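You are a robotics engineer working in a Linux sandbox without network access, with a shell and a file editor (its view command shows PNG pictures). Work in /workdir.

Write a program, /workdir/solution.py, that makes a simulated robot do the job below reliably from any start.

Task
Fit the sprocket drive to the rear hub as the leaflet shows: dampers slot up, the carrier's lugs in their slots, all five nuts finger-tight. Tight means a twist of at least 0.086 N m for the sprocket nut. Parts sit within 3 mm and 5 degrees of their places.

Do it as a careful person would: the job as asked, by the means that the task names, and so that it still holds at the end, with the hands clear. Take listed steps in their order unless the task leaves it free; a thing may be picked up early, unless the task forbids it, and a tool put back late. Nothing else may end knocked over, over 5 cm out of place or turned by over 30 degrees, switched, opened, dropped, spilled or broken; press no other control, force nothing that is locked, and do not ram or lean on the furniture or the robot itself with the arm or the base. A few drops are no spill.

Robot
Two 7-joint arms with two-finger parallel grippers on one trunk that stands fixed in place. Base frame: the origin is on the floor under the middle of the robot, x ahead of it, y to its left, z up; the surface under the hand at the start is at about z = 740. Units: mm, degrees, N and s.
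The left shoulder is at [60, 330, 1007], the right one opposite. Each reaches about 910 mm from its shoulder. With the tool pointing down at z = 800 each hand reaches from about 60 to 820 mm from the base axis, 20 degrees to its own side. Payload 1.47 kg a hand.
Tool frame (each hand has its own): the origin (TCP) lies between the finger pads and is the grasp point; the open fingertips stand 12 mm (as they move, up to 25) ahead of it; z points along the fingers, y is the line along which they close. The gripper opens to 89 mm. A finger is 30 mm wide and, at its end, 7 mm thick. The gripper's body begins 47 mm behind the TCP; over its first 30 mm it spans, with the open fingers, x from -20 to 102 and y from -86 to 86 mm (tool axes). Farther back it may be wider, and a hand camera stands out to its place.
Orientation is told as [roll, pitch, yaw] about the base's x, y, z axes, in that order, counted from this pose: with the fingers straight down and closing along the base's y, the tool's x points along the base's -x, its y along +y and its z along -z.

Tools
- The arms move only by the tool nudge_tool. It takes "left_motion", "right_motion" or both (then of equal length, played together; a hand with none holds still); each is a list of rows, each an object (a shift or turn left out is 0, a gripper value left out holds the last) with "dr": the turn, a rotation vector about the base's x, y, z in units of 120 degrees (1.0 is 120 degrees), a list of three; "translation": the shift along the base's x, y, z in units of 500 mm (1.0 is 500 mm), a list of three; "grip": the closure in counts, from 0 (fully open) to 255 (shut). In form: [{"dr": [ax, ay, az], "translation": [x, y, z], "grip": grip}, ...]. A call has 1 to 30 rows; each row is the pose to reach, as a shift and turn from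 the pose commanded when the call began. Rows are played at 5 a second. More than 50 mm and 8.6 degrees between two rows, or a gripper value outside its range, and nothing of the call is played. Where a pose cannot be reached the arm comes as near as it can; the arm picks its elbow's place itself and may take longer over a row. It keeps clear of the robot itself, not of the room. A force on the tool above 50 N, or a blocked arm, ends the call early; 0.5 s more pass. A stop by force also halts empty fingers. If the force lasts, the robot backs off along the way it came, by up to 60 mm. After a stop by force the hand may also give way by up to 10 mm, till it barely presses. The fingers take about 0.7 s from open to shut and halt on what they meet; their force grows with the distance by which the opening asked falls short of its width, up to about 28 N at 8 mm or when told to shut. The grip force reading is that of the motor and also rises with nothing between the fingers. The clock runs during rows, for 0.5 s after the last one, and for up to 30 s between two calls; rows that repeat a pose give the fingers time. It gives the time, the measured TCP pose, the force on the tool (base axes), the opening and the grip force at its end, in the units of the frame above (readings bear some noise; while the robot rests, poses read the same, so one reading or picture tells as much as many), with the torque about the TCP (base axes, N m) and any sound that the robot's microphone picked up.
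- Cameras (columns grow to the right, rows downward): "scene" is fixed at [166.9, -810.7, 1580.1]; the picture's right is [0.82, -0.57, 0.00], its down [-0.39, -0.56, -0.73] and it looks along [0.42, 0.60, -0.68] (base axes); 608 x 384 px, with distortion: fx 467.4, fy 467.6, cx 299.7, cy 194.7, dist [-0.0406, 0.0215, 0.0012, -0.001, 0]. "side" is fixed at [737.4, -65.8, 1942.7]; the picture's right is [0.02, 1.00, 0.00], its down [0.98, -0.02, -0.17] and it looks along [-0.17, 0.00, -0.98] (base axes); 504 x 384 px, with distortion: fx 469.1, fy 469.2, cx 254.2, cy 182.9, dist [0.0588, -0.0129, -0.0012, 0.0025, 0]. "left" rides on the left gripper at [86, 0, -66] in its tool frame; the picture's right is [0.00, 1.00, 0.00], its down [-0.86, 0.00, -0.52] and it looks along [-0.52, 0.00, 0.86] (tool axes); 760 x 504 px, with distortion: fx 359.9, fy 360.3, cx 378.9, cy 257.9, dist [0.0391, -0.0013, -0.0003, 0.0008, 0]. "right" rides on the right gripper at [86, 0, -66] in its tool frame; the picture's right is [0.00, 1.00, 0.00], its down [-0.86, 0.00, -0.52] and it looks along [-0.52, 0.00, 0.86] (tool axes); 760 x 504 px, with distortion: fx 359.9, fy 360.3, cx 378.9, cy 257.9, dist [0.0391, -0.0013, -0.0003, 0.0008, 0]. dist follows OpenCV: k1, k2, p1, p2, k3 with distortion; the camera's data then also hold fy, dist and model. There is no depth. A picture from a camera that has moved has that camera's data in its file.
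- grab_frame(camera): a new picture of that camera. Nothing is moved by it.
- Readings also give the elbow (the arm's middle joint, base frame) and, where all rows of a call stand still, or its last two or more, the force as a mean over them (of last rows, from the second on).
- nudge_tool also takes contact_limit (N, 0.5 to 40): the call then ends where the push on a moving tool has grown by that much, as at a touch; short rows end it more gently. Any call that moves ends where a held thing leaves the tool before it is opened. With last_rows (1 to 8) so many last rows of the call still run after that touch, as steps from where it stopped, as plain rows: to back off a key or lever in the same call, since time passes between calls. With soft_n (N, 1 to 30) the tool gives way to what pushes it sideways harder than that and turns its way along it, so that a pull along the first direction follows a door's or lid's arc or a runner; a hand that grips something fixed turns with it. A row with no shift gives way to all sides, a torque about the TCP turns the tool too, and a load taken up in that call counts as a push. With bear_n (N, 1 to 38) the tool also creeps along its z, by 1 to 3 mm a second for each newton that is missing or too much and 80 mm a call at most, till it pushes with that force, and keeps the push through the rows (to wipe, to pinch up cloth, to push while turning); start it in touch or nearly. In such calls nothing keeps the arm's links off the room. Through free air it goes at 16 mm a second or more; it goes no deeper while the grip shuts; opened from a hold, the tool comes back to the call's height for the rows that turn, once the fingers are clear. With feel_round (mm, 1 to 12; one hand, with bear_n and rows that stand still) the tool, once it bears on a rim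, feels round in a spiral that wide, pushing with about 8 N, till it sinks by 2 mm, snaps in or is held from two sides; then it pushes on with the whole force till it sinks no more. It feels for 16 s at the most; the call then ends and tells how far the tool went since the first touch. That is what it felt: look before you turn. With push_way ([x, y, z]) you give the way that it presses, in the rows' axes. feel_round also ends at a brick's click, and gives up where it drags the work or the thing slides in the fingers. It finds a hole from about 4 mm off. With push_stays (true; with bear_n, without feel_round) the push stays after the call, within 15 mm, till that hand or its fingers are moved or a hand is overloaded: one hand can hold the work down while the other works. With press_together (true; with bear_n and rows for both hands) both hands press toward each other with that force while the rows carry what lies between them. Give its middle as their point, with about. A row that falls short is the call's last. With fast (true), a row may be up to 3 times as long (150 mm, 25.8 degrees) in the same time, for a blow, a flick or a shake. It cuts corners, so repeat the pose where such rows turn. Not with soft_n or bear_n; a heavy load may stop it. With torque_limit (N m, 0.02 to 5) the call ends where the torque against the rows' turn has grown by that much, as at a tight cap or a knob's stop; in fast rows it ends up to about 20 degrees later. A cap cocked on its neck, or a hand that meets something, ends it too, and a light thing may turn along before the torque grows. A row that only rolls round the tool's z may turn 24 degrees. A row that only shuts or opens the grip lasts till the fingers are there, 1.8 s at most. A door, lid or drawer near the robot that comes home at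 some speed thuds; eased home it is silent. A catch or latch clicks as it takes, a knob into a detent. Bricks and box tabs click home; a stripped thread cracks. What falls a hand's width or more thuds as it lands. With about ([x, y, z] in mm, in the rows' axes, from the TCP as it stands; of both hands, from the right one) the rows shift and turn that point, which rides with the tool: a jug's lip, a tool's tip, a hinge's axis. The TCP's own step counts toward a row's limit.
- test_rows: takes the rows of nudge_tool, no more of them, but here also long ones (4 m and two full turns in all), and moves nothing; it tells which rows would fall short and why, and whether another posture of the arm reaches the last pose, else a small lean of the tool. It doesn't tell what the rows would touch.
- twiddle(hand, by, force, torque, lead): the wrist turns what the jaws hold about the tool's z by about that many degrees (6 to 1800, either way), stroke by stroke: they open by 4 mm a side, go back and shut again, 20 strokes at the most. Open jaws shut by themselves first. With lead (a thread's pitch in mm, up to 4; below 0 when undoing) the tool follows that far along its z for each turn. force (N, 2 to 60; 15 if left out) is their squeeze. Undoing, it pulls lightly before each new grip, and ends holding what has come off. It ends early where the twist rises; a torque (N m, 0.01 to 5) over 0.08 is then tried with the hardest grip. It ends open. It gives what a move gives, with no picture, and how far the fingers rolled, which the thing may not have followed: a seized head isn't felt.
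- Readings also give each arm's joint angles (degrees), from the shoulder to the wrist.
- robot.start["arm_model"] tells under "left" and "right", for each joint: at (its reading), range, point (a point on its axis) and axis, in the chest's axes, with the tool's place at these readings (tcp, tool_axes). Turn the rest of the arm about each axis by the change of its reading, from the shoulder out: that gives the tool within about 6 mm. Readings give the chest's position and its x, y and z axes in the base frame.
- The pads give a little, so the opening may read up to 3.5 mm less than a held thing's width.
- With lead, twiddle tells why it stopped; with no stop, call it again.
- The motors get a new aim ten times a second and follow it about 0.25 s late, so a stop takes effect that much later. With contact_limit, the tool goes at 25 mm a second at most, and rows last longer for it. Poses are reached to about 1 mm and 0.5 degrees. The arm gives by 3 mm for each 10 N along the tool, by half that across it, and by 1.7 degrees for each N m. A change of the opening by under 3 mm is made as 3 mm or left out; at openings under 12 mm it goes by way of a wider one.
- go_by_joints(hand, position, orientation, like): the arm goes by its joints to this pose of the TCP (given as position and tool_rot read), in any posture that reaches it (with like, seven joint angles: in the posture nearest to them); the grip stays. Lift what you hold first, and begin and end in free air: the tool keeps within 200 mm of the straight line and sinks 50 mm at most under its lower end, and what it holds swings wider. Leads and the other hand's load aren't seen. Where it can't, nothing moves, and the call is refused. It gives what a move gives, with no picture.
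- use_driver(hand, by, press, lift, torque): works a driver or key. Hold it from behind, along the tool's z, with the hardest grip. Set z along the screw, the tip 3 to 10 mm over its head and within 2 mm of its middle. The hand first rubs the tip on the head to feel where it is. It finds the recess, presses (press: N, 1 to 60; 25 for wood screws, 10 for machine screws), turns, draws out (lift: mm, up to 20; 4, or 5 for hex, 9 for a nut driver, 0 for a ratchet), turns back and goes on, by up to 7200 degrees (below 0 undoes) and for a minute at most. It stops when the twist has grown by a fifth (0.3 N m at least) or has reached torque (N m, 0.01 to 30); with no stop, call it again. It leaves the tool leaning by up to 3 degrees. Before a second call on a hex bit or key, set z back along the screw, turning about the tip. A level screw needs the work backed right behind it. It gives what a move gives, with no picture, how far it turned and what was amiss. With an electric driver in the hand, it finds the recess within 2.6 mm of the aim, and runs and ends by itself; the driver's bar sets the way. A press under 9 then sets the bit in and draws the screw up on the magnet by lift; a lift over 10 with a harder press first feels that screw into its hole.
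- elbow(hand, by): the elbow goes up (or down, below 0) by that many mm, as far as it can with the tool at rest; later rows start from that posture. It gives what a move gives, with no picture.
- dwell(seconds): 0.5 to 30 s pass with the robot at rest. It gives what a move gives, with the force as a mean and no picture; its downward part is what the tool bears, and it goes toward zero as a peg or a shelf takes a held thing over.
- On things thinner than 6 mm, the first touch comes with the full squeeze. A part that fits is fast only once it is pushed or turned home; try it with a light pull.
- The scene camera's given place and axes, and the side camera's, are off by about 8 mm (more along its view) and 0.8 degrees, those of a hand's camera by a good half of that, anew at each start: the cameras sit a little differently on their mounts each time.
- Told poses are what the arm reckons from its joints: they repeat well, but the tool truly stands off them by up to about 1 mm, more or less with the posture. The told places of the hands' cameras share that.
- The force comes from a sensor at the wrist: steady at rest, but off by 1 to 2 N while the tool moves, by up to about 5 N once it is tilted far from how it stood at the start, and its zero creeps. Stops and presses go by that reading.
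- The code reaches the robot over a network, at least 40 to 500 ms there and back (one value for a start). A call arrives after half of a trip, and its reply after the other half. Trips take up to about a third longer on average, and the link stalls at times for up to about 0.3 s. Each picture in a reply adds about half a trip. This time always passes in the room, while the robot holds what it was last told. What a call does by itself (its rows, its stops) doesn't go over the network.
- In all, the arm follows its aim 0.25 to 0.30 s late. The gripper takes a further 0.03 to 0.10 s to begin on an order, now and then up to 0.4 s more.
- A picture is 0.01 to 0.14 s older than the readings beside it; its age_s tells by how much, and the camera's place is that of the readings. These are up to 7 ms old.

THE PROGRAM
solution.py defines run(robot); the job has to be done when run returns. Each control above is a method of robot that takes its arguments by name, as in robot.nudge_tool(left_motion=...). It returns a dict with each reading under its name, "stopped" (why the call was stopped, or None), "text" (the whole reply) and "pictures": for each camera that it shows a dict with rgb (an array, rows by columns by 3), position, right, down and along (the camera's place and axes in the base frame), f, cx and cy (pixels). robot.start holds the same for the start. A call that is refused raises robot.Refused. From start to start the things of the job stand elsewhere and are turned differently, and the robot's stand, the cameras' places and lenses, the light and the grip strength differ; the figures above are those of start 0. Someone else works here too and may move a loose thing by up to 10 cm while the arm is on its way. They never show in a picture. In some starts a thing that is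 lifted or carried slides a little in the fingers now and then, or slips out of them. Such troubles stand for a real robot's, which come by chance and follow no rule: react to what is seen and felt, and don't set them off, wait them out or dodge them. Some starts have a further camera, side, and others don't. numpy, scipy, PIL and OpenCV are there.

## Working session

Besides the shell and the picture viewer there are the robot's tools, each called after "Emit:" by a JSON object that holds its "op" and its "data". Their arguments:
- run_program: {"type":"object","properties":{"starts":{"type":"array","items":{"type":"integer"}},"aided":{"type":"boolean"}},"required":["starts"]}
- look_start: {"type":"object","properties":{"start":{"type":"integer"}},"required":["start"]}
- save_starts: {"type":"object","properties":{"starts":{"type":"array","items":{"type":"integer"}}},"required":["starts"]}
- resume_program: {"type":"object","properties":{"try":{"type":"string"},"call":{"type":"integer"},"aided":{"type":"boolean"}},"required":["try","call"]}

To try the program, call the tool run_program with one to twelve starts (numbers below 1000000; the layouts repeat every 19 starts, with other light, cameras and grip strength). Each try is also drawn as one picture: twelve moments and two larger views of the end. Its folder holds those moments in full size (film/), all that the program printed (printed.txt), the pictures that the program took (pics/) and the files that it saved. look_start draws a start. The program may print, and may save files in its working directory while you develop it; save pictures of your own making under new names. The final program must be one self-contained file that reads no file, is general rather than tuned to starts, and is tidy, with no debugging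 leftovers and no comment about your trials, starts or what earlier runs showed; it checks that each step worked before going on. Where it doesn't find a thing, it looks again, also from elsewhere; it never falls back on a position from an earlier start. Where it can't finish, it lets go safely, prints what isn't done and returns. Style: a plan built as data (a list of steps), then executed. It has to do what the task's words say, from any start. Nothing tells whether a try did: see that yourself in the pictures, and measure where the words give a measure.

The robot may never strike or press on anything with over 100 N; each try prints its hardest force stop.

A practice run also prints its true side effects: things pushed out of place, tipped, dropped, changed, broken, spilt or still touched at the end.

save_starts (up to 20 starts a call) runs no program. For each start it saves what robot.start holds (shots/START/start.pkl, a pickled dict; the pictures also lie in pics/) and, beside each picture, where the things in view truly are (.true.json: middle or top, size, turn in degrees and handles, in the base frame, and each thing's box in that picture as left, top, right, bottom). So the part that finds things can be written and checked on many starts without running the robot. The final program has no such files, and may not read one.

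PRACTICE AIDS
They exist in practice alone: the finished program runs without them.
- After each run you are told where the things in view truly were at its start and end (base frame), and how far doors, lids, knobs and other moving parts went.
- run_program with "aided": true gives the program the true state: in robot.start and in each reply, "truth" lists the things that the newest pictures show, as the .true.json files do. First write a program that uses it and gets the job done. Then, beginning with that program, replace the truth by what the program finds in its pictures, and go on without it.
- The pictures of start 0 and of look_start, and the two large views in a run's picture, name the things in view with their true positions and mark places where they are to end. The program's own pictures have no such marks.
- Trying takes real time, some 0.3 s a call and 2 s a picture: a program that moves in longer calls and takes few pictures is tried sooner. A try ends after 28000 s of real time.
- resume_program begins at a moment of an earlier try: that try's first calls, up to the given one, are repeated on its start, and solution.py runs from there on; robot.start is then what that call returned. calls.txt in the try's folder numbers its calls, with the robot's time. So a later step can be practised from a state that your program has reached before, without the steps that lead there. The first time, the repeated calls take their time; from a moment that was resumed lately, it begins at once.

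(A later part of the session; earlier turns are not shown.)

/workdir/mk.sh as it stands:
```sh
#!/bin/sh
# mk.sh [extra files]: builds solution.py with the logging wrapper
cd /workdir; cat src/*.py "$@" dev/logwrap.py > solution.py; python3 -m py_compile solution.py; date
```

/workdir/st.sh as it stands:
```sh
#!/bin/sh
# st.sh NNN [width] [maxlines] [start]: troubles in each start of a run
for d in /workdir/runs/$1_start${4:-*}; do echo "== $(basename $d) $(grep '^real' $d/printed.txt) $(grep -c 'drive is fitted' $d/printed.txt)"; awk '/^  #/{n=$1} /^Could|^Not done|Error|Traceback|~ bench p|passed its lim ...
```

```bash
cd /workdir && cat src/d_views.py src/e_finding.py
```

```text
# ---------------------------------------------------------------- pictures

class View:
    """A hand camera's picture; mount is the camera's pose on the tool, shared by the hand's views."""

    def __init__(self, picture, mount, tool, opening):
        self.mount, self.tool, self.opening = mount, tool, opening
        self.focal = np.array([picture["f"], picture.get("fy", picture["f"])], float)
        self.middle = np.array([picture["cx"], picture["cy"]], float)
        self.dist = np.array(picture.get("dist", np.zeros(5)), float)
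        self.smooth = cv2.GaussianBlur(np.asarray(picture["rgb"], np.float32), (0, 0), 0.7)
        self.grain = float(np.median(np.linalg.norm(cv2.Sobel(self.smooth, -1, 1, 0), axis=2))) / 8

    @property
    def camera(self):
        return self.tool @ self.mount

    def screens(self, shape):
        """What of the hand itself may hide the shape."""
        return [] if shape is finger_shape(self.opening) else [(finger_shape(self.opening, 2.0), self.tool)]

    def in_hand(self):
        """The same view with the tool's frame in place of the base's."""
        view = copy.copy(self)
        view.tool = pose()
        return view

    def project(self, points):
        local = apply(inverse(self.camera), points)
        depth = np.maximum(local[..., 2], 1.0)
        x, y = np.clip(local[..., 0] / depth, -2, 2), np.clip(local[..., 1] / depth, -2, 2)
        k1, k2, p1, p2, k3 = self.dist
        r2 = np.minimum(x * x + y * y, 2.2)
        gain = 1 + r2 * (k1 + r2 * (k2 + r2 * k3))
        bent = np.stack([x * gain + 2 * p1 * x * y + p2 * (r2 + 2 * x * x),
                         y * gain + 2 * p2 * x * y + p1 * (r2 + 2 * y * y)], -1)
        return bent * self.focal + self.middle

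    def sees(self, points, covers):
        """Which of the points lie in the picture and behind none of the covers, each a (shape, pose)."""
        pixels = self.project(points)
        seen = ((pixels > 4) & (pixels < np.array(self.smooth.shape[1::-1]) - 5)).all(axis=-1)
        for shape, frame in covers:
            back = inverse(frame)
            seen[seen] = ~shape.hides(apply(back, points[seen]), apply(back, self.camera[:3, 3]))
        return seen

    def steepness(self, point):
        """From 0 to 1, how steeply the camera looks down on the point."""
        ray = self.camera[:3, 3] - point
        return ray[2] / length(ray)

    def clarity(self, slope, brightness):
        """From 0 to 1, how far an edge of that slope stands out from the picture's grain."""
        contrast = slope / (2.2 * self.grain + 0.03 * brightness)
        return contrast ** 2 / (1 + contrast ** 2)

    @cached_property
    def edge_maps(self):
        """For each of eight directions of the normal, how near each pixel lies to a clear edge."""
        right, down = (cv2.Sobel(self.smooth, -1, *order) / 8 for order in ((1, 0), (0, 1)))
        normals = polar(1.0, 22.5 * np.arange(8))[:, :2].tolist()
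        slopes = [np.sqrt(cv2.transform((x * right + y * down) ** 2, np.ones((1, 3)))) for x, y in normals]
        brightness, maps = self.smooth.mean(axis=2), []
        for k, (x, y) in enumerate(normals):
            across = cv2.line(np.zeros((3, 3), np.uint8), (1 - round(x), 1 - round(y)), (1 + round(x), 1 + round(y)), 1)
            crest = (slopes[k] >= cv2.dilate(slopes[k], across)) & (slopes[k] > 2 * slopes[k - 4])
            strength = crest * self.clarity(slopes[k], brightness)
            spread = [share * cv2.dilate(strength, cv2.getStructuringElement(cv2.MORPH_ELLIPSE, (size, size)))
                      for size, share in ((1, 255), (3, 220), (5, 130), (7, 50))]
            maps.append(np.pad(np.max(spread, axis=0)[1:-1, 1:-1].astype(np.uint8), 1))
        return np.array(maps)

    @cached_property
    def table_likeness(self):
        """For each pixel, from 0 to 1, how much it has the green of the table, in light or shade."""
        red, green, blue = np.log(self.smooth + 10).transpose(2, 0, 1)
        excess = np.minimum(green - 0.55 * red - 0.45 * blue, green - red)
        usual = np.median(np.r_[excess[excess > 0.09], 0.17])
        return np.clip(1 + (excess - usual + 0.03) / 0.08, 0, 1).astype(np.float32)

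    @cached_property
    def blackness(self):
        """For each pixel, from 0 to 1, how much darker it is than the lit table, if it has another colour."""
        brightness = self.smooth.max(axis=2)
        lit = np.percentile(np.r_[brightness[self.table_likeness > 0.9], 150], 80)
        return (np.clip(2.5 - 3.3 * brightness / lit, 0, 1) * (1 - self.table_likeness)).astype(np.float32)


def sample(image, pixels):
    grid = np.asarray(pixels, np.float32)
    flat = grid.reshape(-1, grid.shape[-2], 2)
    values = cv2.remap(image, flat, None, cv2.INTER_LINEAR)
    return values.reshape(grid.shape[:-1] + image.shape[2:])


Edges = namedtuple("Edges", "points pixels normals index")


def visible_edges(view, shape, frame, others=()):
    """The shape's edge points that the view shows; others are (shape, pose) that may hide them."""
    edges = shape.edges(apply(inverse(frame), view.camera[:3, 3]))
    points = apply(frame, edges[:, :3])
    pixels = view.project(points)
    along = view.project(points + 0.5 * edges[:, 3:] @ frame[:3, :3].T) - pixels
    size = np.linalg.norm(along, axis=1)
    keep = (size > 0.2 * np.median(size)) & view.sees(points, [(shape, frame), *view.screens(shape), *others])
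    normals = along[keep][:, ::-1] * [1, -1] / size[keep, None]
    return Edges(points[keep], pixels[keep], normals, np.flatnonzero(keep))


def find_edges(view, edges, reach):
    """For each edge point, the offset along its normal to the picture's edge, and its strength."""
    steps = np.arange(-reach - 1, reach + 1.01, 0.5)
    across = edges.pixels[:, None] + steps[:, None] * edges.normals[:, None]
    beside = edges.normals[:, None, ::-1] * [1, -1]
    profile = sum(sample(view.smooth, across + k * beside) for k in (-1.2, 0, 1.2)) / 3
    slope = np.linalg.norm(profile[:, 2:] - profile[:, :-2], axis=2)
    before, here, after = slope[:, :-2], slope[:, 1:-1], slope[:, 2:]
    strength = view.clarity(here, profile[:, 2:-2].mean(axis=2)) * ((here >= before) & (here > after))
    best = np.argmax(strength * np.exp(-0.7 * (steps[2:-2] / reach) ** 2), axis=1)
    pick = (np.arange(len(best)), best)
    bend = np.minimum(before[pick] - 2 * here[pick] + after[pick], -1e-6)
    fraction = np.clip(0.5 * (before[pick] - after[pick]) / bend, -0.5, 0.5)
    return steps[2:-2][best] + 0.5 * fraction, strength[pick]


def pixel_gradients(view, edges):
    """Pixels along each edge's normal for a millimetre along each base axis."""
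    shifted = view.project(edges.points[:, None] + 0.2 * np.eye(3)) - edges.pixels[:, None]
    return np.einsum("nij,nj->ni", shifted, edges.normals) / 0.2


def grid(*spans):
    """All combinations of offsets; each span is (half width, step)."""
    axes = [np.arange(-half, half + step / 2, step) for half, step in spans]
    return np.stack(np.meshgrid(*axes, indexing="ij"), -1).reshape(-1, len(spans))


def match(shape, frame, views, shifts, others):
    """For each shift of the pose, roughly how well the shape's edges lie on those of the pictures."""
    total, count = np.zeros(len(shifts)), 20
    for view in views:
        edges = visible_edges(view, shape, frame, others)
        slopes = view.project(edges.points + np.eye(3)[:, None]) - edges.pixels
        columns, rows = (np.clip(edges.pixels[:, k] + 0.5 + shifts @ slopes[..., k], 0, size - 1).astype(int)
                         for k, size in enumerate(view.smooth.shape[1::-1]))
        direction = np.round(np.degrees(np.arctan2(edges.normals[:, 1], edges.normals[:, 0])) / 22.5).astype(int) % 8
        total += view.edge_maps[direction, rows, columns].sum(axis=1)
        count += len(direction)
    return total / count


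def edge_equations(view, shape, frame, others, reach):
    """Rows for the part's six freedoms, the camera's six, the edge's offset and its strength."""
    edges = visible_edges(view, shape, frame, others)
    if len(edges.index) < 3:
        return np.zeros((0, 14))
    slopes, camera = pixel_gradients(view, edges), view.camera
    return np.column_stack([slopes, np.radians(np.cross(edges.points - frame[:3, 3], slopes)),
                            -slopes @ camera[:3, :3],
                            -np.radians(np.cross(edges.points - camera[:3, 3], slopes)) @ camera[:3, :3],
                            *find_edges(view, edges, reach)])


def solve_edges(matrix, offsets, strength, spread, expected, reach):
    """Least squares that discounts stray edges; also gives the share of edges that then fit."""
    prior = 1 / (np.asarray(spread, float) + 1e-4) ** 2
    change = np.zeros(len(prior))
    for _ in range(8):
        weights = strength / (1 + ((offsets - matrix @ change) / max(0.7, reach / 3)) ** 2) ** 2
        change = np.linalg.solve(matrix.T @ (matrix * weights[:, None]) + np.diag(prior),
                                 matrix.T @ (weights * offsets) + prior * expected)
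    return change, float(np.sum(strength * (np.abs(offsets - matrix @ change) < 1.2)) / max(len(offsets), 30))


def refine(shape, frame, views, spread, others):
    """The pose that lays the shape's edges on the pictures' and its fit; spread says how free it is."""
    guess = frame
    for reach in (6, 5, 4, 3, 2.5, 2.5):
        rows = np.vstack([edge_equations(view, shape, frame, others, reach) for view in views])
        change, fit = solve_edges(rows[:, :6], rows[:, 12], rows[:, 13], spread, offset(frame, guess), reach)
        frame = moved(frame, change[:3], change[3:])
    return frame, fit


def search(shape, guesses, views, shifts, others=()):
    """A few unlike poses, each one of the guesses shifted, that match the pictures best."""
    scores, starts = np.array([match(shape, guess, views, shifts, others) for guess in guesses]), []
    while len(starts) < 5 and scores.max() >= 0:
        i, j = np.unravel_index(scores.argmax(), scores.shape)
        starts.append(moved(guesses[i], shifts[j]))
        alike = [np.sum(guess[:3, :3] * guesses[i][:3, :3]) > 2.9 for guess in guesses]
        scores[np.ix_(alike, np.linalg.norm(shifts - shifts[j], axis=1) < 3.5)] = -1
    return starts


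def best_fit(shape, starts, views, spread, others=()):
    return max((refine(shape, start, views, spread, others) for start in starts), key=lambda result: result[1])


def mount_roughly(views):
    """Shifts the camera's mount till the fingers stand where the pictures show them."""
    mount, shape, views = views[0].mount, finger_shape(views[0].opening), [view.in_hand() for view in views]
    starts = search(shape, [pose()], views, grid((8, 1), (8, 1), (15, 1.5)) @ mount[:3, :3].T)
    mount[:] = inverse(best_fit(shape, starts, views, (3, 3, 3, 0, 0, 0))[0]) @ mount


def mount_exactly(views, hub):
    """Fits the camera's mount and the hub's pose together; gives that pose and its fit."""
    mount = views[0].mount
    for reach in (9, 7, 6, 5, 4, 3, 2.5, 2, 2):
        on_hub = np.vstack([edge_equations(view, HUB.shape, hub, [], reach) for view in views])
        on_hand = np.vstack([edge_equations(view, finger_shape(view.opening), view.tool, [], reach) for view in views])
        on_hand[:, :6] = 0
        rows = np.vstack([on_hub[::2], on_hand])
        spread = (5, 5, 3, 0, 0, 3, 3, 3, 3, 0.3, 0.3, 0.3)
        change, fit = solve_edges(rows[:, :12], rows[:, 12], rows[:, 13], spread, 0.0, reach)
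        hub = moved(hub, change[:3], change[3:6])
        mount[:] = mount @ pose(change[6:9], axes=turn(change[9:]))
    return hub, fit



# ---------------------------------------------------------------- finding things

CELL = 2.0
CELLS = grid((400, CELL), (900, CELL)).reshape(401, 901, 2) + [580.0, 0.0]
LYING, ASKEW = (4, 4, 0, 0, 0, 15), (4, 4, 6, 15, 15, 15)

VOXEL = 4.0
ATTITUDES = Rotation.random(5000, 0).as_matrix()

# A place to look at, how likely it is, the poses that a part may have there, and how far off it may be.
Clue = namedtuple("Clue", "spot score poses span depth", defaults=[0])


@dataclass(eq=False)
class Part:
    kind: Kind
    frame: np.ndarray
    fit: float = 1.0
    score: float = 1.0

    @property
    def cover(self):
        return self.kind.shape, self.frame

    @property
    def outline(self):
        return apply(self.frame, self.kind.shape.points)

    def distance(self, other):
        return length(self.outline.mean(axis=0) - other.outline.mean(axis=0))

    @property
    def certainty(self):
        """Above 0 where the pictures do show the part; a weak clue calls for a better fit."""
        return self.fit - self.kind.least_fit - (0 if self.kind.big else max(0.0, 0.8 - self.score))

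    @property
    def clue(self):
        return Clue(pose(self.frame[:3, 3]), self.score, self.kind.turned([pose(axes=self.frame[:3, :3])]), 9)


def from_above(view, height):
    """The block of cells under the camera, and how like the table they look at that height over it."""
    eye = view.camera[:3, 3] - (TABLE_Z + height) * UP
    block = np.ix_(np.abs(CELLS[:, 0, 0] - eye[0]) < 1.2 * eye[2], np.abs(CELLS[0, :, 1] - eye[1]) < 1.2 * eye[2])
    return block, sample(view.table_likeness, view.project(np.insert(CELLS[block], 2, TABLE_Z + height, axis=2)))


def bare_table(views):
    """The cells where some view shows nothing but the table."""
    bare = np.zeros(CELLS.shape[:2], bool)
    for view in views:
        block, likeness = from_above(view, 0)
        bare[block] |= ndimage.binary_opening(cv2.blur(likeness, (3, 3)) > 0.6, iterations=3)
    return bare


@lru_cache
def template(kind, tilt, yaw):
    """Weights that reward a blob of the kind's outline with bare table round it."""
    half = CELL * math.ceil((kind.radius + 14) / CELL)
    cells, back = grid((half, CELL), (half, CELL)), inverse(pose(yaw=yaw) @ kind.tipped(tilt))
    inside = np.any([kind.shape.solid(apply(back, np.insert(cells, 2, z, axis=1)))
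                     for z in (range(1, 36, 2) if tilt else [kind.face])], axis=0)
    inside = inside.reshape(round(math.sqrt(len(cells))), -1)
    band = np.abs(CELL * ndimage.distance_transform_edt(~ndimage.binary_fill_holes(inside)) - 8) <= 4
    return (band / band.sum() - inside / inside.sum()).astype(np.float32)


def blobs(views, kind, dropped=False):
    """Clues to parts of this kind: the places where a view shows something of its size on the table."""
    tilts, clues = kind.tilts if dropped else (0,), []
    poses = kind.turned([*map(kind.tipped, tilts), *([pose(-kind.rest * UP)] if dropped and kind.rest else [])])
    templates = [template(kind, tilt, yaw) for tilt in tilts[:2]
                 for yaw in (range(0, 180, 15) if tilt or kind is DAMPER else [0])]
    least, span = (0.3, 24) if kind.big else (0.5, 15)
    for view in views:
        block, likeness = from_above(view, kind.rest + kind.face)
        best = np.max([cv2.filter2D(likeness, -1, weights) for weights in templates], axis=0)
        peaks = (best == ndimage.maximum_filter(best, round(kind.radius))) & (best > least)
        for cell, score in zip(CELLS[block][peaks], best[peaks]):
            spot = pose([*cell, TABLE_Z + kind.rest])
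            if exposure(view, Part(kind, spot), []):
                clues.append(Clue(spot, score, poses, span))
    return sorted(clues, key=lambda clue: -clue.score)


def lumps(views, kind, support, others):
    """Clues to a black part that lies anyhow on or beside the support: room that is black from all sides."""
    half, height = (VOXEL * math.ceil(size / VOXEL)
                    for size in (support.kind.radius + 60, (min(support.outline[:, 2].max(), 870) + 50 - TABLE_Z) / 2))
    points = grid((half, VOXEL), (half, VOXEL), (height, VOXEL)) + [*support.frame[:2, 3], TABLE_Z + height]
    side = round(2 * half / VOXEL) + 1
    views = sorted(views, key=lambda view: length(view.camera[:3, 3] - support.frame[:3, 3]))[:14]
    black = np.array([sample(view.blackness, view.project(points).reshape(side, -1, 2)).ravel() for view in views])
    some, volume = black.sum(axis=0) > 1.5, np.zeros((side, side, len(points) // side ** 2), np.float32)
    seen = np.array([view.sees(points[some], [*view.screens(kind.shape), *(other.cover for other in others)])
                     for view in views])
    volume.flat[some] = ((black[:, some] * seen).sum(axis=0) / (seen.sum(axis=0) + 0.5)) ** 2

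    body = grid(*[(kind.radius, kind.radius / 5)] * 3) + kind.radius / 10 * UP
    body = body[kind.shape.solid(body)]
    middle, shifts = body.mean(axis=0), grid(*[(3, 1)] * 3).astype(int)
    strides = np.array(volume.strides) // volume.itemsize
    density = ndimage.gaussian_filter(volume, (3.5, 3.5, 2), mode="constant")
    for peak in points[((density == ndimage.maximum_filter(density, 9)) & (density > 0.3)).ravel()]:
        cells = np.round(((body - middle) @ ATTITUDES + peak - points[0]) / VOXEL).astype(int) @ strides
        scores = np.array([volume.take(cells + shift, mode="clip").mean(axis=1) for shift in shifts @ strides])
        if scores.max() > 0.55:
            poses = [pose(VOXEL * shifts[scores[:, i].argmax()] - middle @ ATTITUDES[i], axes=ATTITUDES[i].T)
                     for i in np.argsort(-scores.max(axis=0))[:400]]
            yield Clue(pose(peak), 0.55, poses, 4.5, 6)


def exposure(view, part, others):
    """How steeply the view looks down on the part, from 0 to 1; 0 if it shows too little of it."""
    middle = apply(part.frame, part.kind.face * UP)
    points = middle + polar(0.8 * part.kind.radius, np.arange(0, 360, 45))
    share = view.sees(points, [*view.screens(part.kind.shape), *(other.cover for other in others)]).mean()
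    return view.steepness(middle) * share if share > 0.6 and view.steepness(middle) > 0.7 else 0.0


def examine(kind, clue, views, others, dropped):
    """The part that best fits near the clue, in the views that show that place best."""
    guesses = [clue.spot @ frame for frame in clue.poses]
    order = sorted(((exposure(view, Part(kind, guesses[0]), others), i) for i, view in enumerate(views)), reverse=True)
    views, covers = [views[i] for steepness, i in order[:3] if steepness > 0], [other.cover for other in others]
    if not views:
        return None
    starts = search(kind.shape, guesses, views, grid((clue.span, 1.5), (clue.span, 1.5), (clue.depth, 3)), covers)
    frame, fit = best_fit(kind.shape, starts, views, ASKEW if clue.depth else LYING, covers)
    if dropped and len(views) > 1:
        askew = best_fit(kind.shape, starts, views, ASKEW, covers)
        askew = best_fit(kind.shape, askew[:1], views, ASKEW, covers)
        frame, fit = askew if askew[1] > fit + (0 if clue.depth else 0.08) else (frame, fit)
    part = Part(kind, frame, fit, clue.score)
    return part if any(exposure(view, part, others) for view in views) else None


def follow(part, views, others, dropped):
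    """The part as the views now show it, as it was if they show it poorly, or None if it is gone."""
    new = examine(part.kind, part.clue, views, others, dropped)
    if new and new.certainty > 0:
        return new
    return part if not new or (new.fit > 0.3 and apart(new.frame, part.frame) < 4) else None


def find(kind, clues, views, others, wanted, dropped=False):
    """Up to so many parts of this kind, the surest first; others are parts that stand about."""
    tried, found = [], []
    for clue in clues:
        if all(length(offset(clue.spot, earlier)[:3]) > 0.4 * kind.radius for earlier in tried):
            part = examine(kind, clue, views, others, dropped)
            if part:
                tried.append(clue.spot)
                twins = [other for other in found if part.distance(other) < 10 + kind.radius / 2]
                if (part.certainty > max([0] + [twin.certainty for twin in twins])
                        and all(part.distance(other) > 16 for other in others if not other.kind.big)):
                    found = [other for other in found if other not in twins] + [part]
        if len(tried) >= (45 if dropped else 25) or sum(part.certainty > 0.15 for part in found) >= wanted:
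            break
    return sorted(found, key=lambda part: -part.certainty)[:wanted]
```

```bash
cd /workdir && sed -n 118,165p src/g_bench.py; ./mk.sh; rm -rf src_021; cp -r src src_021
```

```text
    def hiding_places(self, kind, views):
        """Clues to where a fallen part may lie other than on the bare table."""
        parts, fall, poses = self.mounted + self.loose, self.dropped[kind], kind.turned(map(kind.tipped, kind.tilts))
        if kind is DAMPER:
            return [clue for support in parts if support.kind.big for clue in lumps(views, kind, support, parts)]
        top = [part for part in self.mounted if part.kind.big][-1]
        level = top.frame[2, 3] + max(0, top.kind.face + 1)
        rings = [(self.hub, 0, 360, level + 9, 24), (fall, 0, 360, TABLE_Z + 12, 12), (fall, 55, 60, TABLE_Z + 12, 12)]
        if not kind.big:
            rings += [(self.hub, 45, 72, level + 3, 9), (self.hub, 85, 36, level, 6),
                      (self.hub, 120, 24, TABLE_Z + 6, 6)]
        clues = [Clue(at_height(pose(middle[:3, 3] + polar(radius, angle)), z), 0.7, poses, 30, depth)
                 for middle, radius, step, z, depth in rings for angle in range(0, 360, step)]
        return sorted(clues, key=lambda clue: apart(clue.spot, fall))

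    def obstacles(self, without=None, sprocket_on=False):
        parts = [part for part in self.mounted + self.loose if part is not without]
        if sprocket_on:
            parts.append(Part(SPROCKET, raised(self.hub, CARRIER_SEAT + SPROCKET_SEAT)))
        return np.vstack([*self.fixtures, *(part.outline for part in parts)])

    def is_free(self, spot, kind):
        cell = np.round((spot[:2, 3] - CELLS[0, 0]) / CELL).astype(int)
        return (self.room[tuple(cell)] > max(45, kind.radius + 15) and 170 < apart(spot, self.hub) < 450
                and all(apart(spot, part.frame) > kind.radius + part.kind.radius + 22 for part in self.loose))

    def free_spots(self, kind, near):
        """Clear places on the table, first those that lie near and in easy reach of both hands."""
        spots = [pose([460 + x, y, TABLE_Z]) for x, y in grid((180, 30), (600, 30))]
        return sorted((spot for spot in spots if self.is_free(spot, kind)),
                      key=lambda spot: length(np.abs(spot[:2, 3]) - [60, -330]) + 0.5 * apart(spot, near))


# ---------------------------------------------------------------- choosing a hand and a grasp

Move = namedtuple("Move", "cost arm part grasp goal")
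LEANS = sorted({side * lean for side in (1, -1) for lean in (0, 2, 4, 6, 9, 14, 22, 30, 37, 45, 52)})


def strain(arm, tool):
    """How awkward the pose is for the arm; infinite where it can't be taken safely."""
    wrist, spin = arm.wrist(raised(tool, 25)), arm.spin(tool)
    stretch, across = length(wrist), -arm.side * arm.heading(tool[:3, 3])
    if stretch > FULL_STRETCH - 2 or not 20 < spin < 280 or across > 68 or tool[2, 2] > -0.55:
        return math.inf
    extremes = max(0, stretch - 640, 310 - length(wrist[:2])) / 35
    return stretch / 150 + extremes ** 2 + ((spin - 150) / 90) ** 2 + max(0, across - 45) / 5

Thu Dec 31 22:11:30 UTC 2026
```

Emit:
{"op": "run_program", "data": {"starts": [96,97,98,100,101,102,104,105,107,108,109,112]}}

```text
start 96: the program ran to its end; ended at 1786 s after 492 calls; force stops 0; side effects: none; picture: runs/021_start96/film.png
truly, at the start (base frame, mm): rubber damper middle [372.0, 270.0, 751.0], turned 20.0 degrees; rubber damper middle [652.0, 566.0, 751.0], turned 37.0 degrees; rubber damper middle [353.0, 398.0, 751.0], turned -124.0 degrees; rubber damper middle [461.0, 504.0, 751.0], turned 16.0 degrees; rubber damper middle [746.0, 445.0, 751.0], turned -143.0 degrees; sprocket carrier middle [566.0, 303.0, 760.0], turned 131.0 degrees; rear sprocket middle [451.0, -103.0, 761.0], turned -95.0 degrees; axle collar middle [345.0, 542.0, 748.0], turned 107.0 degrees; sprocket nut middle [489.0, -334.0, 746.0], turned 10.0 degrees; sprocket nut middle [316.0, -329.0, 746.0], turned -22.0 degrees; sprocket nut middle [498.0, -257.0, 746.0], turned 113.0 degrees; sprocket nut middle [312.0, 80.0, 746.0], turned -57.0 degrees; sprocket nut middle [310.0, -104.0, 746.0], turned -93.0 degrees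; sprocket rest middle [451.0, -103.0, 749.0], turned -95.0 degrees
truly, at the end (base frame, mm): rubber damper middle [527.0, 138.0, 844.0], turned 54.0 degrees; rubber damper middle [472.0, 138.0, 844.0], turned 126.0 degrees; rubber damper middle [455.0, 85.0, 844.0], turned -162.0 degrees; rubber damper middle [545.0, 86.0, 844.0], turned -18.0 degrees; rubber damper middle [500.0, 53.0, 844.0], turned -90.0 degrees; sprocket carrier middle [500.0, 100.0, 860.0], turned 127.0 degrees; rear sprocket middle [500.0, 100.0, 866.0], turned -90.0 degrees; axle collar middle [500.0, 100.0, 888.0], turned 36.0 degrees; sprocket nut middle [533.0, 56.0, 875.0], turned 6.0 degrees; sprocket nut middle [499.0, 155.0, 875.0], turned 25.0 degrees; sprocket nut middle [447.0, 116.0, 875.0], turned 121.0 degrees; sprocket nut middle [468.0, 55.0, 875.0], turned -70.0 degrees; sprocket nut middle [552.0, 118.0, 875.0], turned -52.0 degrees

start 97: the program ran to its end; ended at 1811 s after 530 calls; force stops 0; side effects: none; picture: runs/021_start97/film.png
truly, at the start (base frame, mm): rubber damper middle [518.0, 600.0, 751.0], turned 50.0 degrees; rubber damper middle [435.0, 403.0, 751.0], turned -123.0 degrees; rubber damper middle [560.0, 275.0, 751.0], turned -107.0 degrees; rubber damper middle [393.0, 525.0, 751.0], turned -27.0 degrees; rubber damper middle [312.0, 560.0, 751.0], turned -6.0 degrees; sprocket carrier middle [591.0, 396.0, 760.0], turned 93.0 degrees; rear sprocket middle [556.0, -92.0, 761.0], turned -81.0 degrees; axle collar middle [425.0, 299.0, 748.0], turned -13.0 degrees; sprocket nut middle [392.0, -167.0, 746.0], turned 156.0 degrees; sprocket nut middle [328.0, 155.0, 746.0], turned -79.0 degrees; sprocket nut middle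 [404.0, -57.0, 746.0], turned 104.0 degrees; sprocket nut middle [320.0, -229.0, 746.0], turned -1.0 degrees; sprocket nut middle [439.0, -310.0, 746.0], turned 98.0 degrees
truly, at the end (base frame, mm): rubber damper middle [528.0, 189.0, 844.0], turned 55.0 degrees; rubber damper middle [545.0, 136.0, 844.0], turned -17.0 degrees; rubber damper middle [472.0, 188.0, 844.0], turned 127.0 degrees; sprocket carrier middle [500.0, 150.0, 860.0], turned 54.0 degrees; rear sprocket middle [500.0, 150.0, 866.0], turned -90.0 degrees; axle collar middle [500.0, 150.0, 888.0], turned -145.0 degrees; sprocket nut middle [448.0, 167.0, 875.0], turned -179.0 degrees; sprocket nut middle [468.0, 105.0, 875.0], turned -92.0 degrees; sprocket nut middle [552.0, 167.0, 875.0], turned 127.0 degrees; sprocket nut middle [532.0, 105.0, 875.0], turned -6.0 degrees; sprocket nut middle [500.0, 205.0, 875.0], turned 120.0 degrees

start 98: the program ran to its end; ended at 2230 s after 640 calls; force stops 0; side effects: none; picture: runs/021_start98/film.png
truly, at the start (base frame, mm): rubber damper middle [638.0, 282.0, 751.0], turned 86.0 degrees; rubber damper middle [728.0, 397.0, 751.0], turned 125.0 degrees; rubber damper middle [463.0, 214.0, 751.0], turned 46.0 degrees; rubber damper middle [563.0, 290.0, 751.0], turned -180.0 degrees; rubber damper middle [490.0, 90.0, 751.0], turned 17.0 degrees; sprocket carrier middle [658.0, 164.0, 760.0], turned 87.0 degrees; rear sprocket middle [647.0, -313.0, 761.0], turned -87.0 degrees; axle collar middle [749.0, -64.0, 748.0], turned -21.0 degrees; sprocket nut middle [457.0, -310.0, 746.0], turned -88.0 degrees; sprocket nut middle [395.0, -21.0, 746.0], turned -116.0 degrees; sprocket nut middle [746.0, -172.0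, 746.0], turned -60.0 degrees; sprocket nut middle [409.0, -359.0, 746.0], turned -180.0 degrees; sprocket nut middle [439.0, -169.0, 746.0], turned 92.0 degrees
truly, at the end (base frame, mm): rubber damper middle [627.0, -12.0, 844.0], turned 54.0 degrees; rubber damper middle [645.0, -64.0, 844.0], turned -17.0 degrees; rubber damper middle [572.0, -12.0, 844.0], turned 127.0 degrees; rubber damper middle [555.0, -65.0, 844.0], turned -162.0 degrees; rubber damper middle [600.0, -97.0, 844.0], turned -90.0 degrees; sprocket carrier middle [600.0, -50.0, 860.0], turned 55.0 degrees; rear sprocket middle [600.0, -50.0, 866.0], turned -89.0 degrees; axle collar middle [600.0, -50.0, 888.0], turned 56.0 degrees; sprocket nut middle [633.0, -94.0, 875.0], turned -73.0 degrees; sprocket nut middle [547.0, -34.0, 875.0], turned -112.0 degrees; sprocket nut middle [568.0, -95.0, 875.0], turned -109.0 degrees; sprocket nut middle [599.0, 5.0, 875.0], turned -162.0 degrees; sprocket nut middle [652.0, -33.0, 875.0], turned 8.0 degrees

start 100: the program ran to its end; ended at 1558 s after 492 calls; force stops 0; side effects: none; picture: runs/021_start100/film.png
truly, at the start (base frame, mm): rubber damper middle [367.0, 394.0, 751.0], turned 66.0 degrees; rubber damper middle [470.0, 370.0, 751.0], turned -83.0 degrees; rubber damper middle [303.0, 307.0, 751.0], turned 6.0 degrees; rubber damper middle [386.0, 274.0, 751.0], turned 179.0 degrees; rubber damper middle [433.0, 185.0, 751.0], turned 176.0 degrees; sprocket carrier middle [581.0, 192.0, 760.0], turned 11.0 degrees; rear sprocket middle [535.0, -267.0, 761.0], turned -89.0 degrees; axle collar middle [463.0, 108.0, 748.0], turned 54.0 degrees; sprocket nut middle [322.0, 18.0, 746.0], turned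 -25.0 degrees; sprocket nut middle [310.0, -149.0, 746.0], turned 59.0 degrees; sprocket nut middle [429.0, -251.0, 746.0], turned 76.0 degrees; sprocket nut middle [384.0, -262.0, 746.0], turned -174.0 degrees; sprocket nut middle [439.0, -415.0, 746.0], turned 119.0 degrees
truly, at the end (base frame, mm): rubber damper middle [545.0, -64.0, 844.0], turned -17.0 degrees; rubber damper middle [500.0, -98.0, 844.0], turned -89.0 degrees; rubber damper middle [528.0, -12.0, 844.0], turned 55.0 degrees; rubber damper middle [472.0, -12.0, 844.0], turned 126.0 degrees; rubber damper middle [455.0, -65.0, 844.0], turned -161.0 degrees; sprocket carrier middle [500.0, -50.0, 860.0], turned -17.0 degrees; rear sprocket middle [500.0, -51.0, 866.0], turned -17.0 degrees; axle collar middle [500.0, -50.0, 888.0], turned 12.0 degrees; sprocket nut middle [499.0, 5.0, 875.0], turned -43.0 degrees; sprocket nut middle [468.0, -95.0, 875.0], turned 42.0 degrees; sprocket nut middle [448.0, -34.0, 875.0], turned 148.0 degrees; sprocket nut middle [552.0, -33.0, 875.0], turned -162.0 degrees; sprocket nut middle [533.0, -95.0, 875.0], turned 145.0 degrees

start 101: the program ran to its end; ended at 1977 s after 583 calls; force stops 0; side effects: none; picture: runs/021_start101/film.png
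truly, at the start (base frame, mm): rubber damper middle [343.0, 510.0, 751.0], turned 145.0 degrees; rubber damper middle [290.0, 279.0, 751.0], turned 85.0 degrees; rubber damper middle [565.0, 316.0, 751.0], turned 24.0 degrees; rubber damper middle [398.0, 408.0, 751.0], turned 16.0 degrees; rubber damper middle [598.0, 479.0, 751.0], turned 52.0 degrees; sprocket carrier middle [438.0, 269.0, 760.0], turned 5.0 degrees; rear sprocket middle [498.0, -212.0, 761.0], turned -81.0 degrees; axle collar middle [473.0, 407.0, 748.0], turned -51.0 degrees; sprocket nut middle [403.0, -47.0, 746.0], turned -60.0 degrees; sprocket nut middle [290.0, 74.0, 746.0], turned 84.0 degrees; sprocket nut middle [295.0, -159.0, 746.0], turned 80.0 degrees; sprocket nut middle [530.0, -65.0, 746.0], turned 130.0 degrees; sprocket nut middle [263.0, 1.0, 746.0], turned 141.0 degrees
truly, at the end (base frame, mm): rubber damper middle [405.0, 85.0, 844.0], turned -162.0 degrees; rubber damper middle [478.0, 139.0, 844.0], turned 55.0 degrees; rubber damper middle [495.0, 86.0, 844.0], turned -17.0 degrees; rubber damper middle [422.0, 138.0, 844.0], turned 127.0 degrees; sprocket carrier middle [450.0, 100.0, 860.0], turned -162.0 degrees; rear sprocket middle [450.0, 100.0, 866.0], turned -18.0 degrees; axle collar middle [450.0, 100.0, 888.0], turned -95.0 degrees; sprocket nut middle [397.0, 116.0, 875.0], turned -7.0 degrees; sprocket nut middle [418.0, 55.0, 875.0], turned -102.0 degrees; sprocket nut middle [482.0, 55.0, 875.0], turned -59.0 degrees; sprocket nut middle [449.0, 155.0, 875.0], turned 143.0 degrees; sprocket nut middle [502.0, 117.0, 875.0], turned -173.0 degrees

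start 102: the program ran to its end; ended at 1809 s after 508 calls; force stops 0; side effects: none; picture: runs/021_start102/film.png
truly, at the start (base frame, mm): rubber damper middle [438.0, 409.0, 751.0], turned -113.0 degrees; rubber damper middle [455.0, 713.0, 751.0], turned -42.0 degrees; rubber damper middle [383.0, 310.0, 751.0], turned -133.0 degrees; rubber damper middle [511.0, 543.0, 751.0], turned 91.0 degrees; rubber damper middle [635.0, 576.0, 751.0], turned 21.0 degrees; sprocket carrier middle [643.0, 426.0, 760.0], turned -173.0 degrees; rear sprocket middle [581.0, -114.0, 761.0], turned -103.0 degrees; axle collar middle [371.0, 669.0, 748.0], turned 48.0 degrees; sprocket nut middle [415.0, 153.0, 746.0], turned -11.0 degrees; sprocket nut middle [400.0, -147.0, 746.0], turned -128.0 degrees; sprocket nut middle [702.0, 146.0, 746.0], turned 13.0 degrees; sprocket nut middle [380.0, 56.0, 746.0], turned 62.0 degrees; sprocket nut middle [407.0, -286.0, 746.0], turned 88.0 degrees
truly, at the end (base frame, mm): rubber damper middle [505.0, 185.0, 844.0], turned -162.0 degrees; rubber damper middle [551.0, 152.0, 844.0], turned -89.0 degrees; rubber damper middle [595.0, 186.0, 844.0], turned -17.0 degrees; rubber damper middle [578.0, 238.0, 844.0], turned 55.0 degrees; rubber damper middle [522.0, 238.0, 844.0], turned 126.0 degrees; sprocket carrier middle [550.0, 200.0, 860.0], turned -162.0 degrees; rear sprocket middle [550.0, 199.0, 866.0], turned -89.0 degrees; axle collar middle [551.0, 200.0, 888.0], turned -24.0 degrees; sprocket nut middle [549.0, 255.0, 875.0], turned 111.0 degrees; sprocket nut middle [497.0, 216.0, 875.0], turned -60.0 degrees; sprocket nut middle [602.0, 217.0, 875.0], turned 36.0 degrees; sprocket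 nut middle [518.0, 155.0, 875.0], turned 44.0 degrees; sprocket nut middle [583.0, 156.0, 875.0], turned 126.0 degrees

start 104: the program ran to its end; ended at 1796 s after 572 calls; force stops 0; side effects: none; picture: runs/021_start104/film.png
truly, at the start (base frame, mm): rubber damper middle [575.0, 403.0, 751.0], turned -137.0 degrees; rubber damper middle [373.0, 235.0, 751.0], turned 152.0 degrees; rubber damper middle [276.0, 106.0, 751.0], turned -140.0 degrees; rubber damper middle [370.0, 345.0, 751.0], turned 102.0 degrees; rubber damper middle [276.0, 400.0, 751.0], turned -101.0 degrees; sprocket carrier middle [519.0, 260.0, 760.0], turned 12.0 degrees; rear sprocket middle [487.0, -311.0, 761.0], turned -93.0 degrees; axle collar middle [266.0, 254.0, 748.0], turned 35.0 degrees; sprocket nut middle [392.0, -169.0, 746.0], turned -161.0 degrees; sprocket nut middle [577.0, -106.0, 746.0], turned -60.0 degrees; sprocket nut middle [313.0, -233.0, 746.0], turned 0.0 degrees; sprocket nut middle [357.0, -467.0, 746.0], turned -171.0 degrees; sprocket nut middle [334.0, -304.0, 746.0], turned 81.0 degrees; sprocket rest middle [487.0, -311.0, 749.0], turned -93.0 degrees
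truly, at the end (base frame, mm): rubber damper middle [451.0, -47.0, 844.0], turned -90.0 degrees; rubber damper middle [422.0, 38.0, 844.0], turned 127.0 degrees; rubber damper middle [405.0, -15.0, 844.0], turned -162.0 degrees; rubber damper middle [477.0, 38.0, 844.0], turned 55.0 degrees; rubber damper middle [495.0, -14.0, 844.0], turned -18.0 degrees; sprocket carrier middle [450.0, 0.0, 860.0], turned -17.0 degrees; rear sprocket middle [451.0, 0.0, 866.0], turned -18.0 degrees; axle collar middle [450.0, -1.0, 888.0], turned 22.0 degrees; sprocket nut middle [398.0, 16.0, 875.0], turned -115.0 degrees; sprocket nut middle [483.0, -44.0, 875.0], turned -94.0 degrees; sprocket nut middle [450.0, 55.0, 875.0], turned 18.0 degrees; sprocket nut middle [503.0, 18.0, 875.0], turned -114.0 degrees; sprocket nut middle [419.0, -45.0, 875.0], turned 108.0 degrees; sprocket rest middle [486.0, -312.0, 749.0], turned -93.0 degrees

start 105: the program ran to its end; ended at 1729 s after 504 calls; force stops 0; side effects: none; picture: runs/021_start105/film.png
truly, at the start (base frame, mm): rubber damper middle [750.0, 491.0, 751.0], turned -88.0 degrees; rubber damper middle [536.0, 575.0, 751.0], turned 98.0 degrees; rubber damper middle [469.0, 312.0, 751.0], turned 1.0 degrees; rubber damper middle [400.0, 429.0, 751.0], turned 49.0 degrees; rubber damper middle [535.0, 469.0, 751.0], turned 39.0 degrees; sprocket carrier middle [609.0, 276.0, 760.0], turned -96.0 degrees; rear sprocket middle [584.0, -241.0, 761.0], turned -87.0 degrees; axle collar middle [373.0, 93.0, 748.0], turned -80.0 degrees; sprocket nut middle [385.0, 9.0, 746.0], turned 69.0 degrees; sprocket nut middle [504.0, -126.0, 746.0], turned -172.0 degrees; sprocket nut middle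 [356.0, -140.0, 746.0], turned -43.0 degrees; sprocket nut middle [379.0, -296.0, 746.0], turned 93.0 degrees; sprocket nut middle [358.0, -93.0, 746.0], turned -19.0 degrees
truly, at the end (base frame, mm): rubber damper middle [505.0, 35.0, 844.0], turned -161.0 degrees; rubber damper middle [550.0, 3.0, 844.0], turned -89.0 degrees; rubber damper middle [578.0, 89.0, 844.0], turned 55.0 degrees; rubber damper middle [522.0, 88.0, 844.0], turned 126.0 degrees; rubber damper middle [595.0, 36.0, 844.0], turned -17.0 degrees; sprocket carrier middle [550.0, 50.0, 860.0], turned -90.0 degrees; rear sprocket middle [550.0, 50.0, 866.0], turned -18.0 degrees; axle collar middle [550.0, 50.0, 888.0], turned -62.0 degrees; sprocket nut middle [497.0, 67.0, 875.0], turned -177.0 degrees; sprocket nut middle [517.0, 5.0, 875.0], turned -135.0 degrees; sprocket nut middle [582.0, 5.0, 875.0], turned -72.0 degrees; sprocket nut middle [550.0, 105.0, 875.0], turned 80.0 degrees; sprocket nut middle [602.0, 67.0, 875.0], turned 9.0 degrees

start 107: the program ran to its end; ended at 1858 s after 566 calls; force stops 0; side effects: none; picture: runs/021_start107/film.png
truly, at the start (base frame, mm): rubber damper middle [448.0, 560.0, 751.0], turned 19.0 degrees; rubber damper middle [296.0, 193.0, 751.0], turned 15.0 degrees; rubber damper middle [330.0, 564.0, 751.0], turned -157.0 degrees; rubber damper middle [375.0, 271.0, 751.0], turned -69.0 degrees; rubber damper middle [462.0, 445.0, 751.0], turned -93.0 degrees; sprocket carrier middle [540.0, 296.0, 760.0], turned -100.0 degrees; rear sprocket middle [484.0, -100.0, 761.0], turned -83.0 degrees; axle collar middle [717.0, 313.0, 748.0], turned -121.0 degrees; sprocket nut middle [324.0, -120.0, 746.0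], turned 92.0 degrees; sprocket nut middle [251.0, -31.0, 746.0], turned -94.0 degrees; sprocket nut middle [278.0, 12.0, 746.0], turned -44.0 degrees; sprocket nut middle [300.0, 110.0, 746.0], turned -61.0 degrees; sprocket nut middle [321.0, -19.0, 746.0], turned -173.0 degrees; sprocket rest middle [484.0, -100.0, 749.0], turned -83.0 degrees; leaflet middle [768.0, 41.0, 873.0], turned -91.0 degrees
truly, at the end (base frame, mm): rubber damper middle [495.0, 86.0, 844.0], turned -17.0 degrees; rubber damper middle [478.0, 138.0, 844.0], turned 54.0 degrees; rubber damper middle [450.0, 53.0, 844.0], turned -89.0 degrees; rubber damper middle [405.0, 85.0, 844.0], turned -162.0 degrees; rubber damper middle [422.0, 138.0, 844.0], turned 126.0 degrees; sprocket carrier middle [450.0, 100.0, 860.0], turned -162.0 degrees; rear sprocket middle [451.0, 100.0, 866.0], turned -18.0 degrees; axle collar middle [450.0, 100.0, 888.0], turned 78.0 degrees; sprocket nut middle [418.0, 55.0, 875.0], turned 73.0 degrees; sprocket nut middle [483.0, 56.0, 875.0], turned -121.0 degrees; sprocket nut middle [398.0, 117.0, 875.0], turned 6.0 degrees; sprocket nut middle [450.0, 155.0, 875.0], turned 85.0 degrees; sprocket nut middle [502.0, 117.0, 875.0], turned -109.0 degrees

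start 108: the program ran to its end; ended at 1841 s after 665 calls; force stops 0; side effects: none; picture: runs/021_start108/film.png
truly, at the start (base frame, mm): rubber damper middle [417.0, 520.0, 751.0], turned -157.0 degrees; rubber damper middle [322.0, 199.0, 751.0], turned 152.0 degrees; rubber damper middle [290.0, 378.0, 751.0], turned 149.0 degrees; rubber damper middle [562.0, 477.0, 751.0], turned -167.0 degrees; rubber damper middle [330.0, 495.0, 751.0], turned 34.0 degrees; sprocket carrier middle [456.0, 318.0, 760.0], turned 81.0 degrees; rear sprocket middle [498.0, -256.0, 761.0], turned -94.0 degrees; axle collar middle [255.0, -69.0, 748.0], turned 73.0 degrees; sprocket nut middle [499.0, -91.0, 746.0], turned -123.0 degrees; sprocket nut middle [293.0, 89.0, 746.0], turned -142.0 degrees; sprocket nut middle [250.0, -205.0, 746.0], turned -17.0 degrees; sprocket nut middle [463.0, -442.0, 746.0], turned 61.0 degrees; sprocket nut middle [371.0, -107.0, 746.0], turned -177.0 degrees
truly, at the end (base frame, mm): rubber damper middle [422.0, 88.0, 844.0], turned 126.0 degrees; rubber damper middle [405.0, 35.0, 844.0], turned -162.0 degrees; rubber damper middle [495.0, 35.0, 844.0], turned -17.0 degrees; rubber damper middle [450.0, 3.0, 844.0], turned -90.0 degrees; rubber damper middle [478.0, 89.0, 844.0], turned 55.0 degrees; sprocket carrier middle [450.0, 50.0, 860.0], turned 55.0 degrees; rear sprocket middle [450.0, 50.0, 866.0], turned -18.0 degrees; axle collar middle [450.0, 50.0, 888.0], turned 61.0 degrees; sprocket nut middle [502.0, 68.0, 875.0], turned -112.0 degrees; sprocket nut middle [397.0, 66.0, 875.0], turned -154.0 degrees; sprocket nut middle [483.0, 6.0, 875.0], turned -2.0 degrees; sprocket nut middle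 [449.0, 105.0, 875.0], turned 138.0 degrees; sprocket nut middle [418.0, 5.0, 875.0], turned 134.0 degrees

start 109: the program ran to its end; ended at 1622 s after 509 calls; force stops 0; side effects: none; picture: runs/021_start109/film.png
truly, at the start (base frame, mm): rubber damper middle [556.0, 608.0, 751.0], turned 130.0 degrees; rubber damper middle [343.0, 435.0, 751.0], turned -150.0 degrees; rubber damper middle [331.0, 681.0, 751.0], turned 10.0 degrees; rubber damper middle [654.0, 714.0, 751.0], turned -53.0 degrees; rubber damper middle [381.0, 595.0, 751.0], turned -100.0 degrees; sprocket carrier middle [553.0, 442.0, 760.0], turned -48.0 degrees; rear sprocket middle [537.0, -80.0, 761.0], turned -97.0 degrees; axle collar middle [320.0, 304.0, 748.0], turned 124.0 degrees; sprocket nut middle [367.0, 102.0, 746.0], turned -113.0 degrees; sprocket nut middle [335.0, -26.0, 746.0], turned -29.0 degrees; sprocket nut middle [356.0, -279.0, 746.0], turned -97.0 degrees; sprocket nut middle [452.0, -225.0, 746.0], turned -6.0 degrees; sprocket nut middle [562.0, 71.0, 746.0], turned 30.0 degrees; sprocket rest middle [537.0, -80.0, 749.0], turned -97.0 degrees
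truly, at the end (base frame, mm): rubber damper middle [527.0, 238.0, 844.0], turned 54.0 degrees; rubber damper middle [455.0, 185.0, 844.0], turned -162.0 degrees; rubber damper middle [472.0, 238.0, 844.0], turned 127.0 degrees; rubber damper middle [545.0, 186.0, 844.0], turned -17.0 degrees; rubber damper middle [501.0, 153.0, 844.0], turned -89.0 degrees; sprocket carrier middle [500.0, 200.0, 860.0], turned -89.0 degrees; rear sprocket middle [500.0, 200.0, 866.0], turned -89.0 degrees; axle collar middle [500.0, 200.0, 888.0], turned 142.0 degrees; sprocket nut middle [468.0, 155.0, 875.0], turned -74.0 degrees; sprocket nut middle [552.0, 217.0, 875.0], turned 9.0 degrees; sprocket nut middle [532.0, 156.0, 875.0], turned -66.0 degrees; sprocket nut middle [447.0, 216.0, 875.0], turned -131.0 degrees; sprocket nut middle [499.0, 255.0, 875.0], turned 79.0 degrees

start 112: the program ran to its end; ended at 1636 s after 492 calls; force stops 0; side effects: none; picture: runs/021_start112/film.png
truly, at the start (base frame, mm): rubber damper middle [345.0, 588.0, 751.0], turned 109.0 degrees; rubber damper middle [258.0, 396.0, 751.0], turned -1.0 degrees; rubber damper middle [349.0, 679.0, 751.0], turned 12.0 degrees; rubber damper middle [295.0, 291.0, 751.0], turned 110.0 degrees; rubber damper middle [466.0, 675.0, 751.0], turned 90.0 degrees; sprocket carrier middle [472.0, 380.0, 760.0], turned 126.0 degrees; rear sprocket middle [488.0, -124.0, 761.0], turned -89.0 degrees; axle collar middle [279.0, 194.0, 748.0], turned 19.0 degrees; sprocket nut middle [306.0, -221.0, 746.0], turned -114.0 degrees; sprocket nut middle [290.0, 37.0, 746.0], turned -79.0 degrees; sprocket nut middle [267.0, -21.0, 746.0], turned -75.0 degrees; sprocket nut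 middle [347.0, 43.0, 746.0], turned -117.0 degrees; sprocket nut middle [469.0, 13.0, 746.0], turned -167.0 degrees; sprocket rest middle [488.0, -124.0, 749.0], turned -89.0 degrees
truly, at the end (base frame, mm): rubber damper middle [422.0, 238.0, 844.0], turned 126.0 degrees; rubber damper middle [405.0, 185.0, 844.0], turned -161.0 degrees; rubber damper middle [450.0, 153.0, 844.0], turned -89.0 degrees; rubber damper middle [477.0, 238.0, 844.0], turned 55.0 degrees; rubber damper middle [495.0, 186.0, 844.0], turned -17.0 degrees; sprocket carrier middle [450.0, 200.0, 860.0], turned 55.0 degrees; rear sprocket middle [450.0, 200.0, 866.0], turned -89.0 degrees; axle collar middle [450.0, 201.0, 888.0], turned 158.0 degrees; sprocket nut middle [482.0, 156.0, 875.0], turned -124.0 degrees; sprocket nut middle [502.0, 217.0, 875.0], turned -3.0 degrees; sprocket nut middle [397.0, 216.0, 875.0], turned -57.0 degrees; sprocket nut middle [418.0, 155.0, 875.0], turned -45.0 degrees; sprocket nut middle [449.0, 255.0, 875.0], turned -98.0 degrees
```

```bash
cd /workdir; ./st.sh 021 150 14
```

```text
== 021_start100 real 2111 sim 1557.9 1
#351 p54 new [(nut,[429,-251,740],0,.91)]
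== 021_start101 real 2437 sim 1976.9 1
#95 p26 new [(damper,[342,332,740],0,.82)]
#458 ! the nut got away.
#467 p78 new [(nut,[394,-41,740],0,.74)]
#473 p81 => (nut,[394,-41,740],0,.73)
#496 p86 new [(nut,[280,209,740],0,.77)]
#502 p89 => (nut,[280,209,740],0,.8)
== 021_start102 real 2201 sim 1808.7 1
== 021_start104 real 2220 sim 1795.6 1
#65 ! the nut got away.
#74 p24 new [(nut,[375,-122,740],0,.81)]
#80 p27 => (nut,[375,-122,740],0,.82)
#105 p32 new [(nut,[340,150,740],0,.75)]
#111 p35 => (nut,[340,150,740],0,.77)
#455 ! the nut got away.
#464 p84 new [(nut,[342,-284,740],0,.78)]
#470 p87 => (nut,[342,-284,740],0,.78)
== 021_start105 real 2176 sim 1728.5 1
== 021_start107 real 2319 sim 1857.8 1
#101 p26 new [(damper,[284,137,740],0,.93)]
#111 ! the damper got away.
#120 p31 new [(damper,[285,138,740],0,.85)]
#126 p34 => (damper,[285,138,740],0,.84)
== 021_start108 real 2256 sim 1840.7 1
#134 ! the left hand did not arrive: out of reach.
#140 p29 new [(damper,[288,378,740],0,.85)]
#187 ! the left hand did not arrive: out of reach.
#193 p34 new [(damper,[289,377,740],0,.78)]
#241 ! the left hand did not arrive: out of reach.
#309 p53 new [(damper,[288,378,740],0,.67)]
#309 ! no damper lay where a hand can take it.
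#324 ! the left hand did not arrive: out of reach.
#353 p67 new [(damper,[288,378,740],0,.69)]
#353 ! no damper lay where a hand can take it.
== 021_start109 real 2063 sim 1621.9 1
== 021_start112 real 2125 sim 1636.3 1
#180 p31 new [(damper,[443,589,740],0,.78)]
== 021_start96 real 2216 sim 1785.7 1
== 021_start97 real 2219 sim 1811.2 1
== 021_start98 real 2622 sim 2230.3 1
#256 p38 new [(damper,[437,234,740],0,.77)]
#437 ! the nut does not run down its stud.
#469 ! the nut does not run down its stud.
#501 ! the nut does not run down its stud.
```

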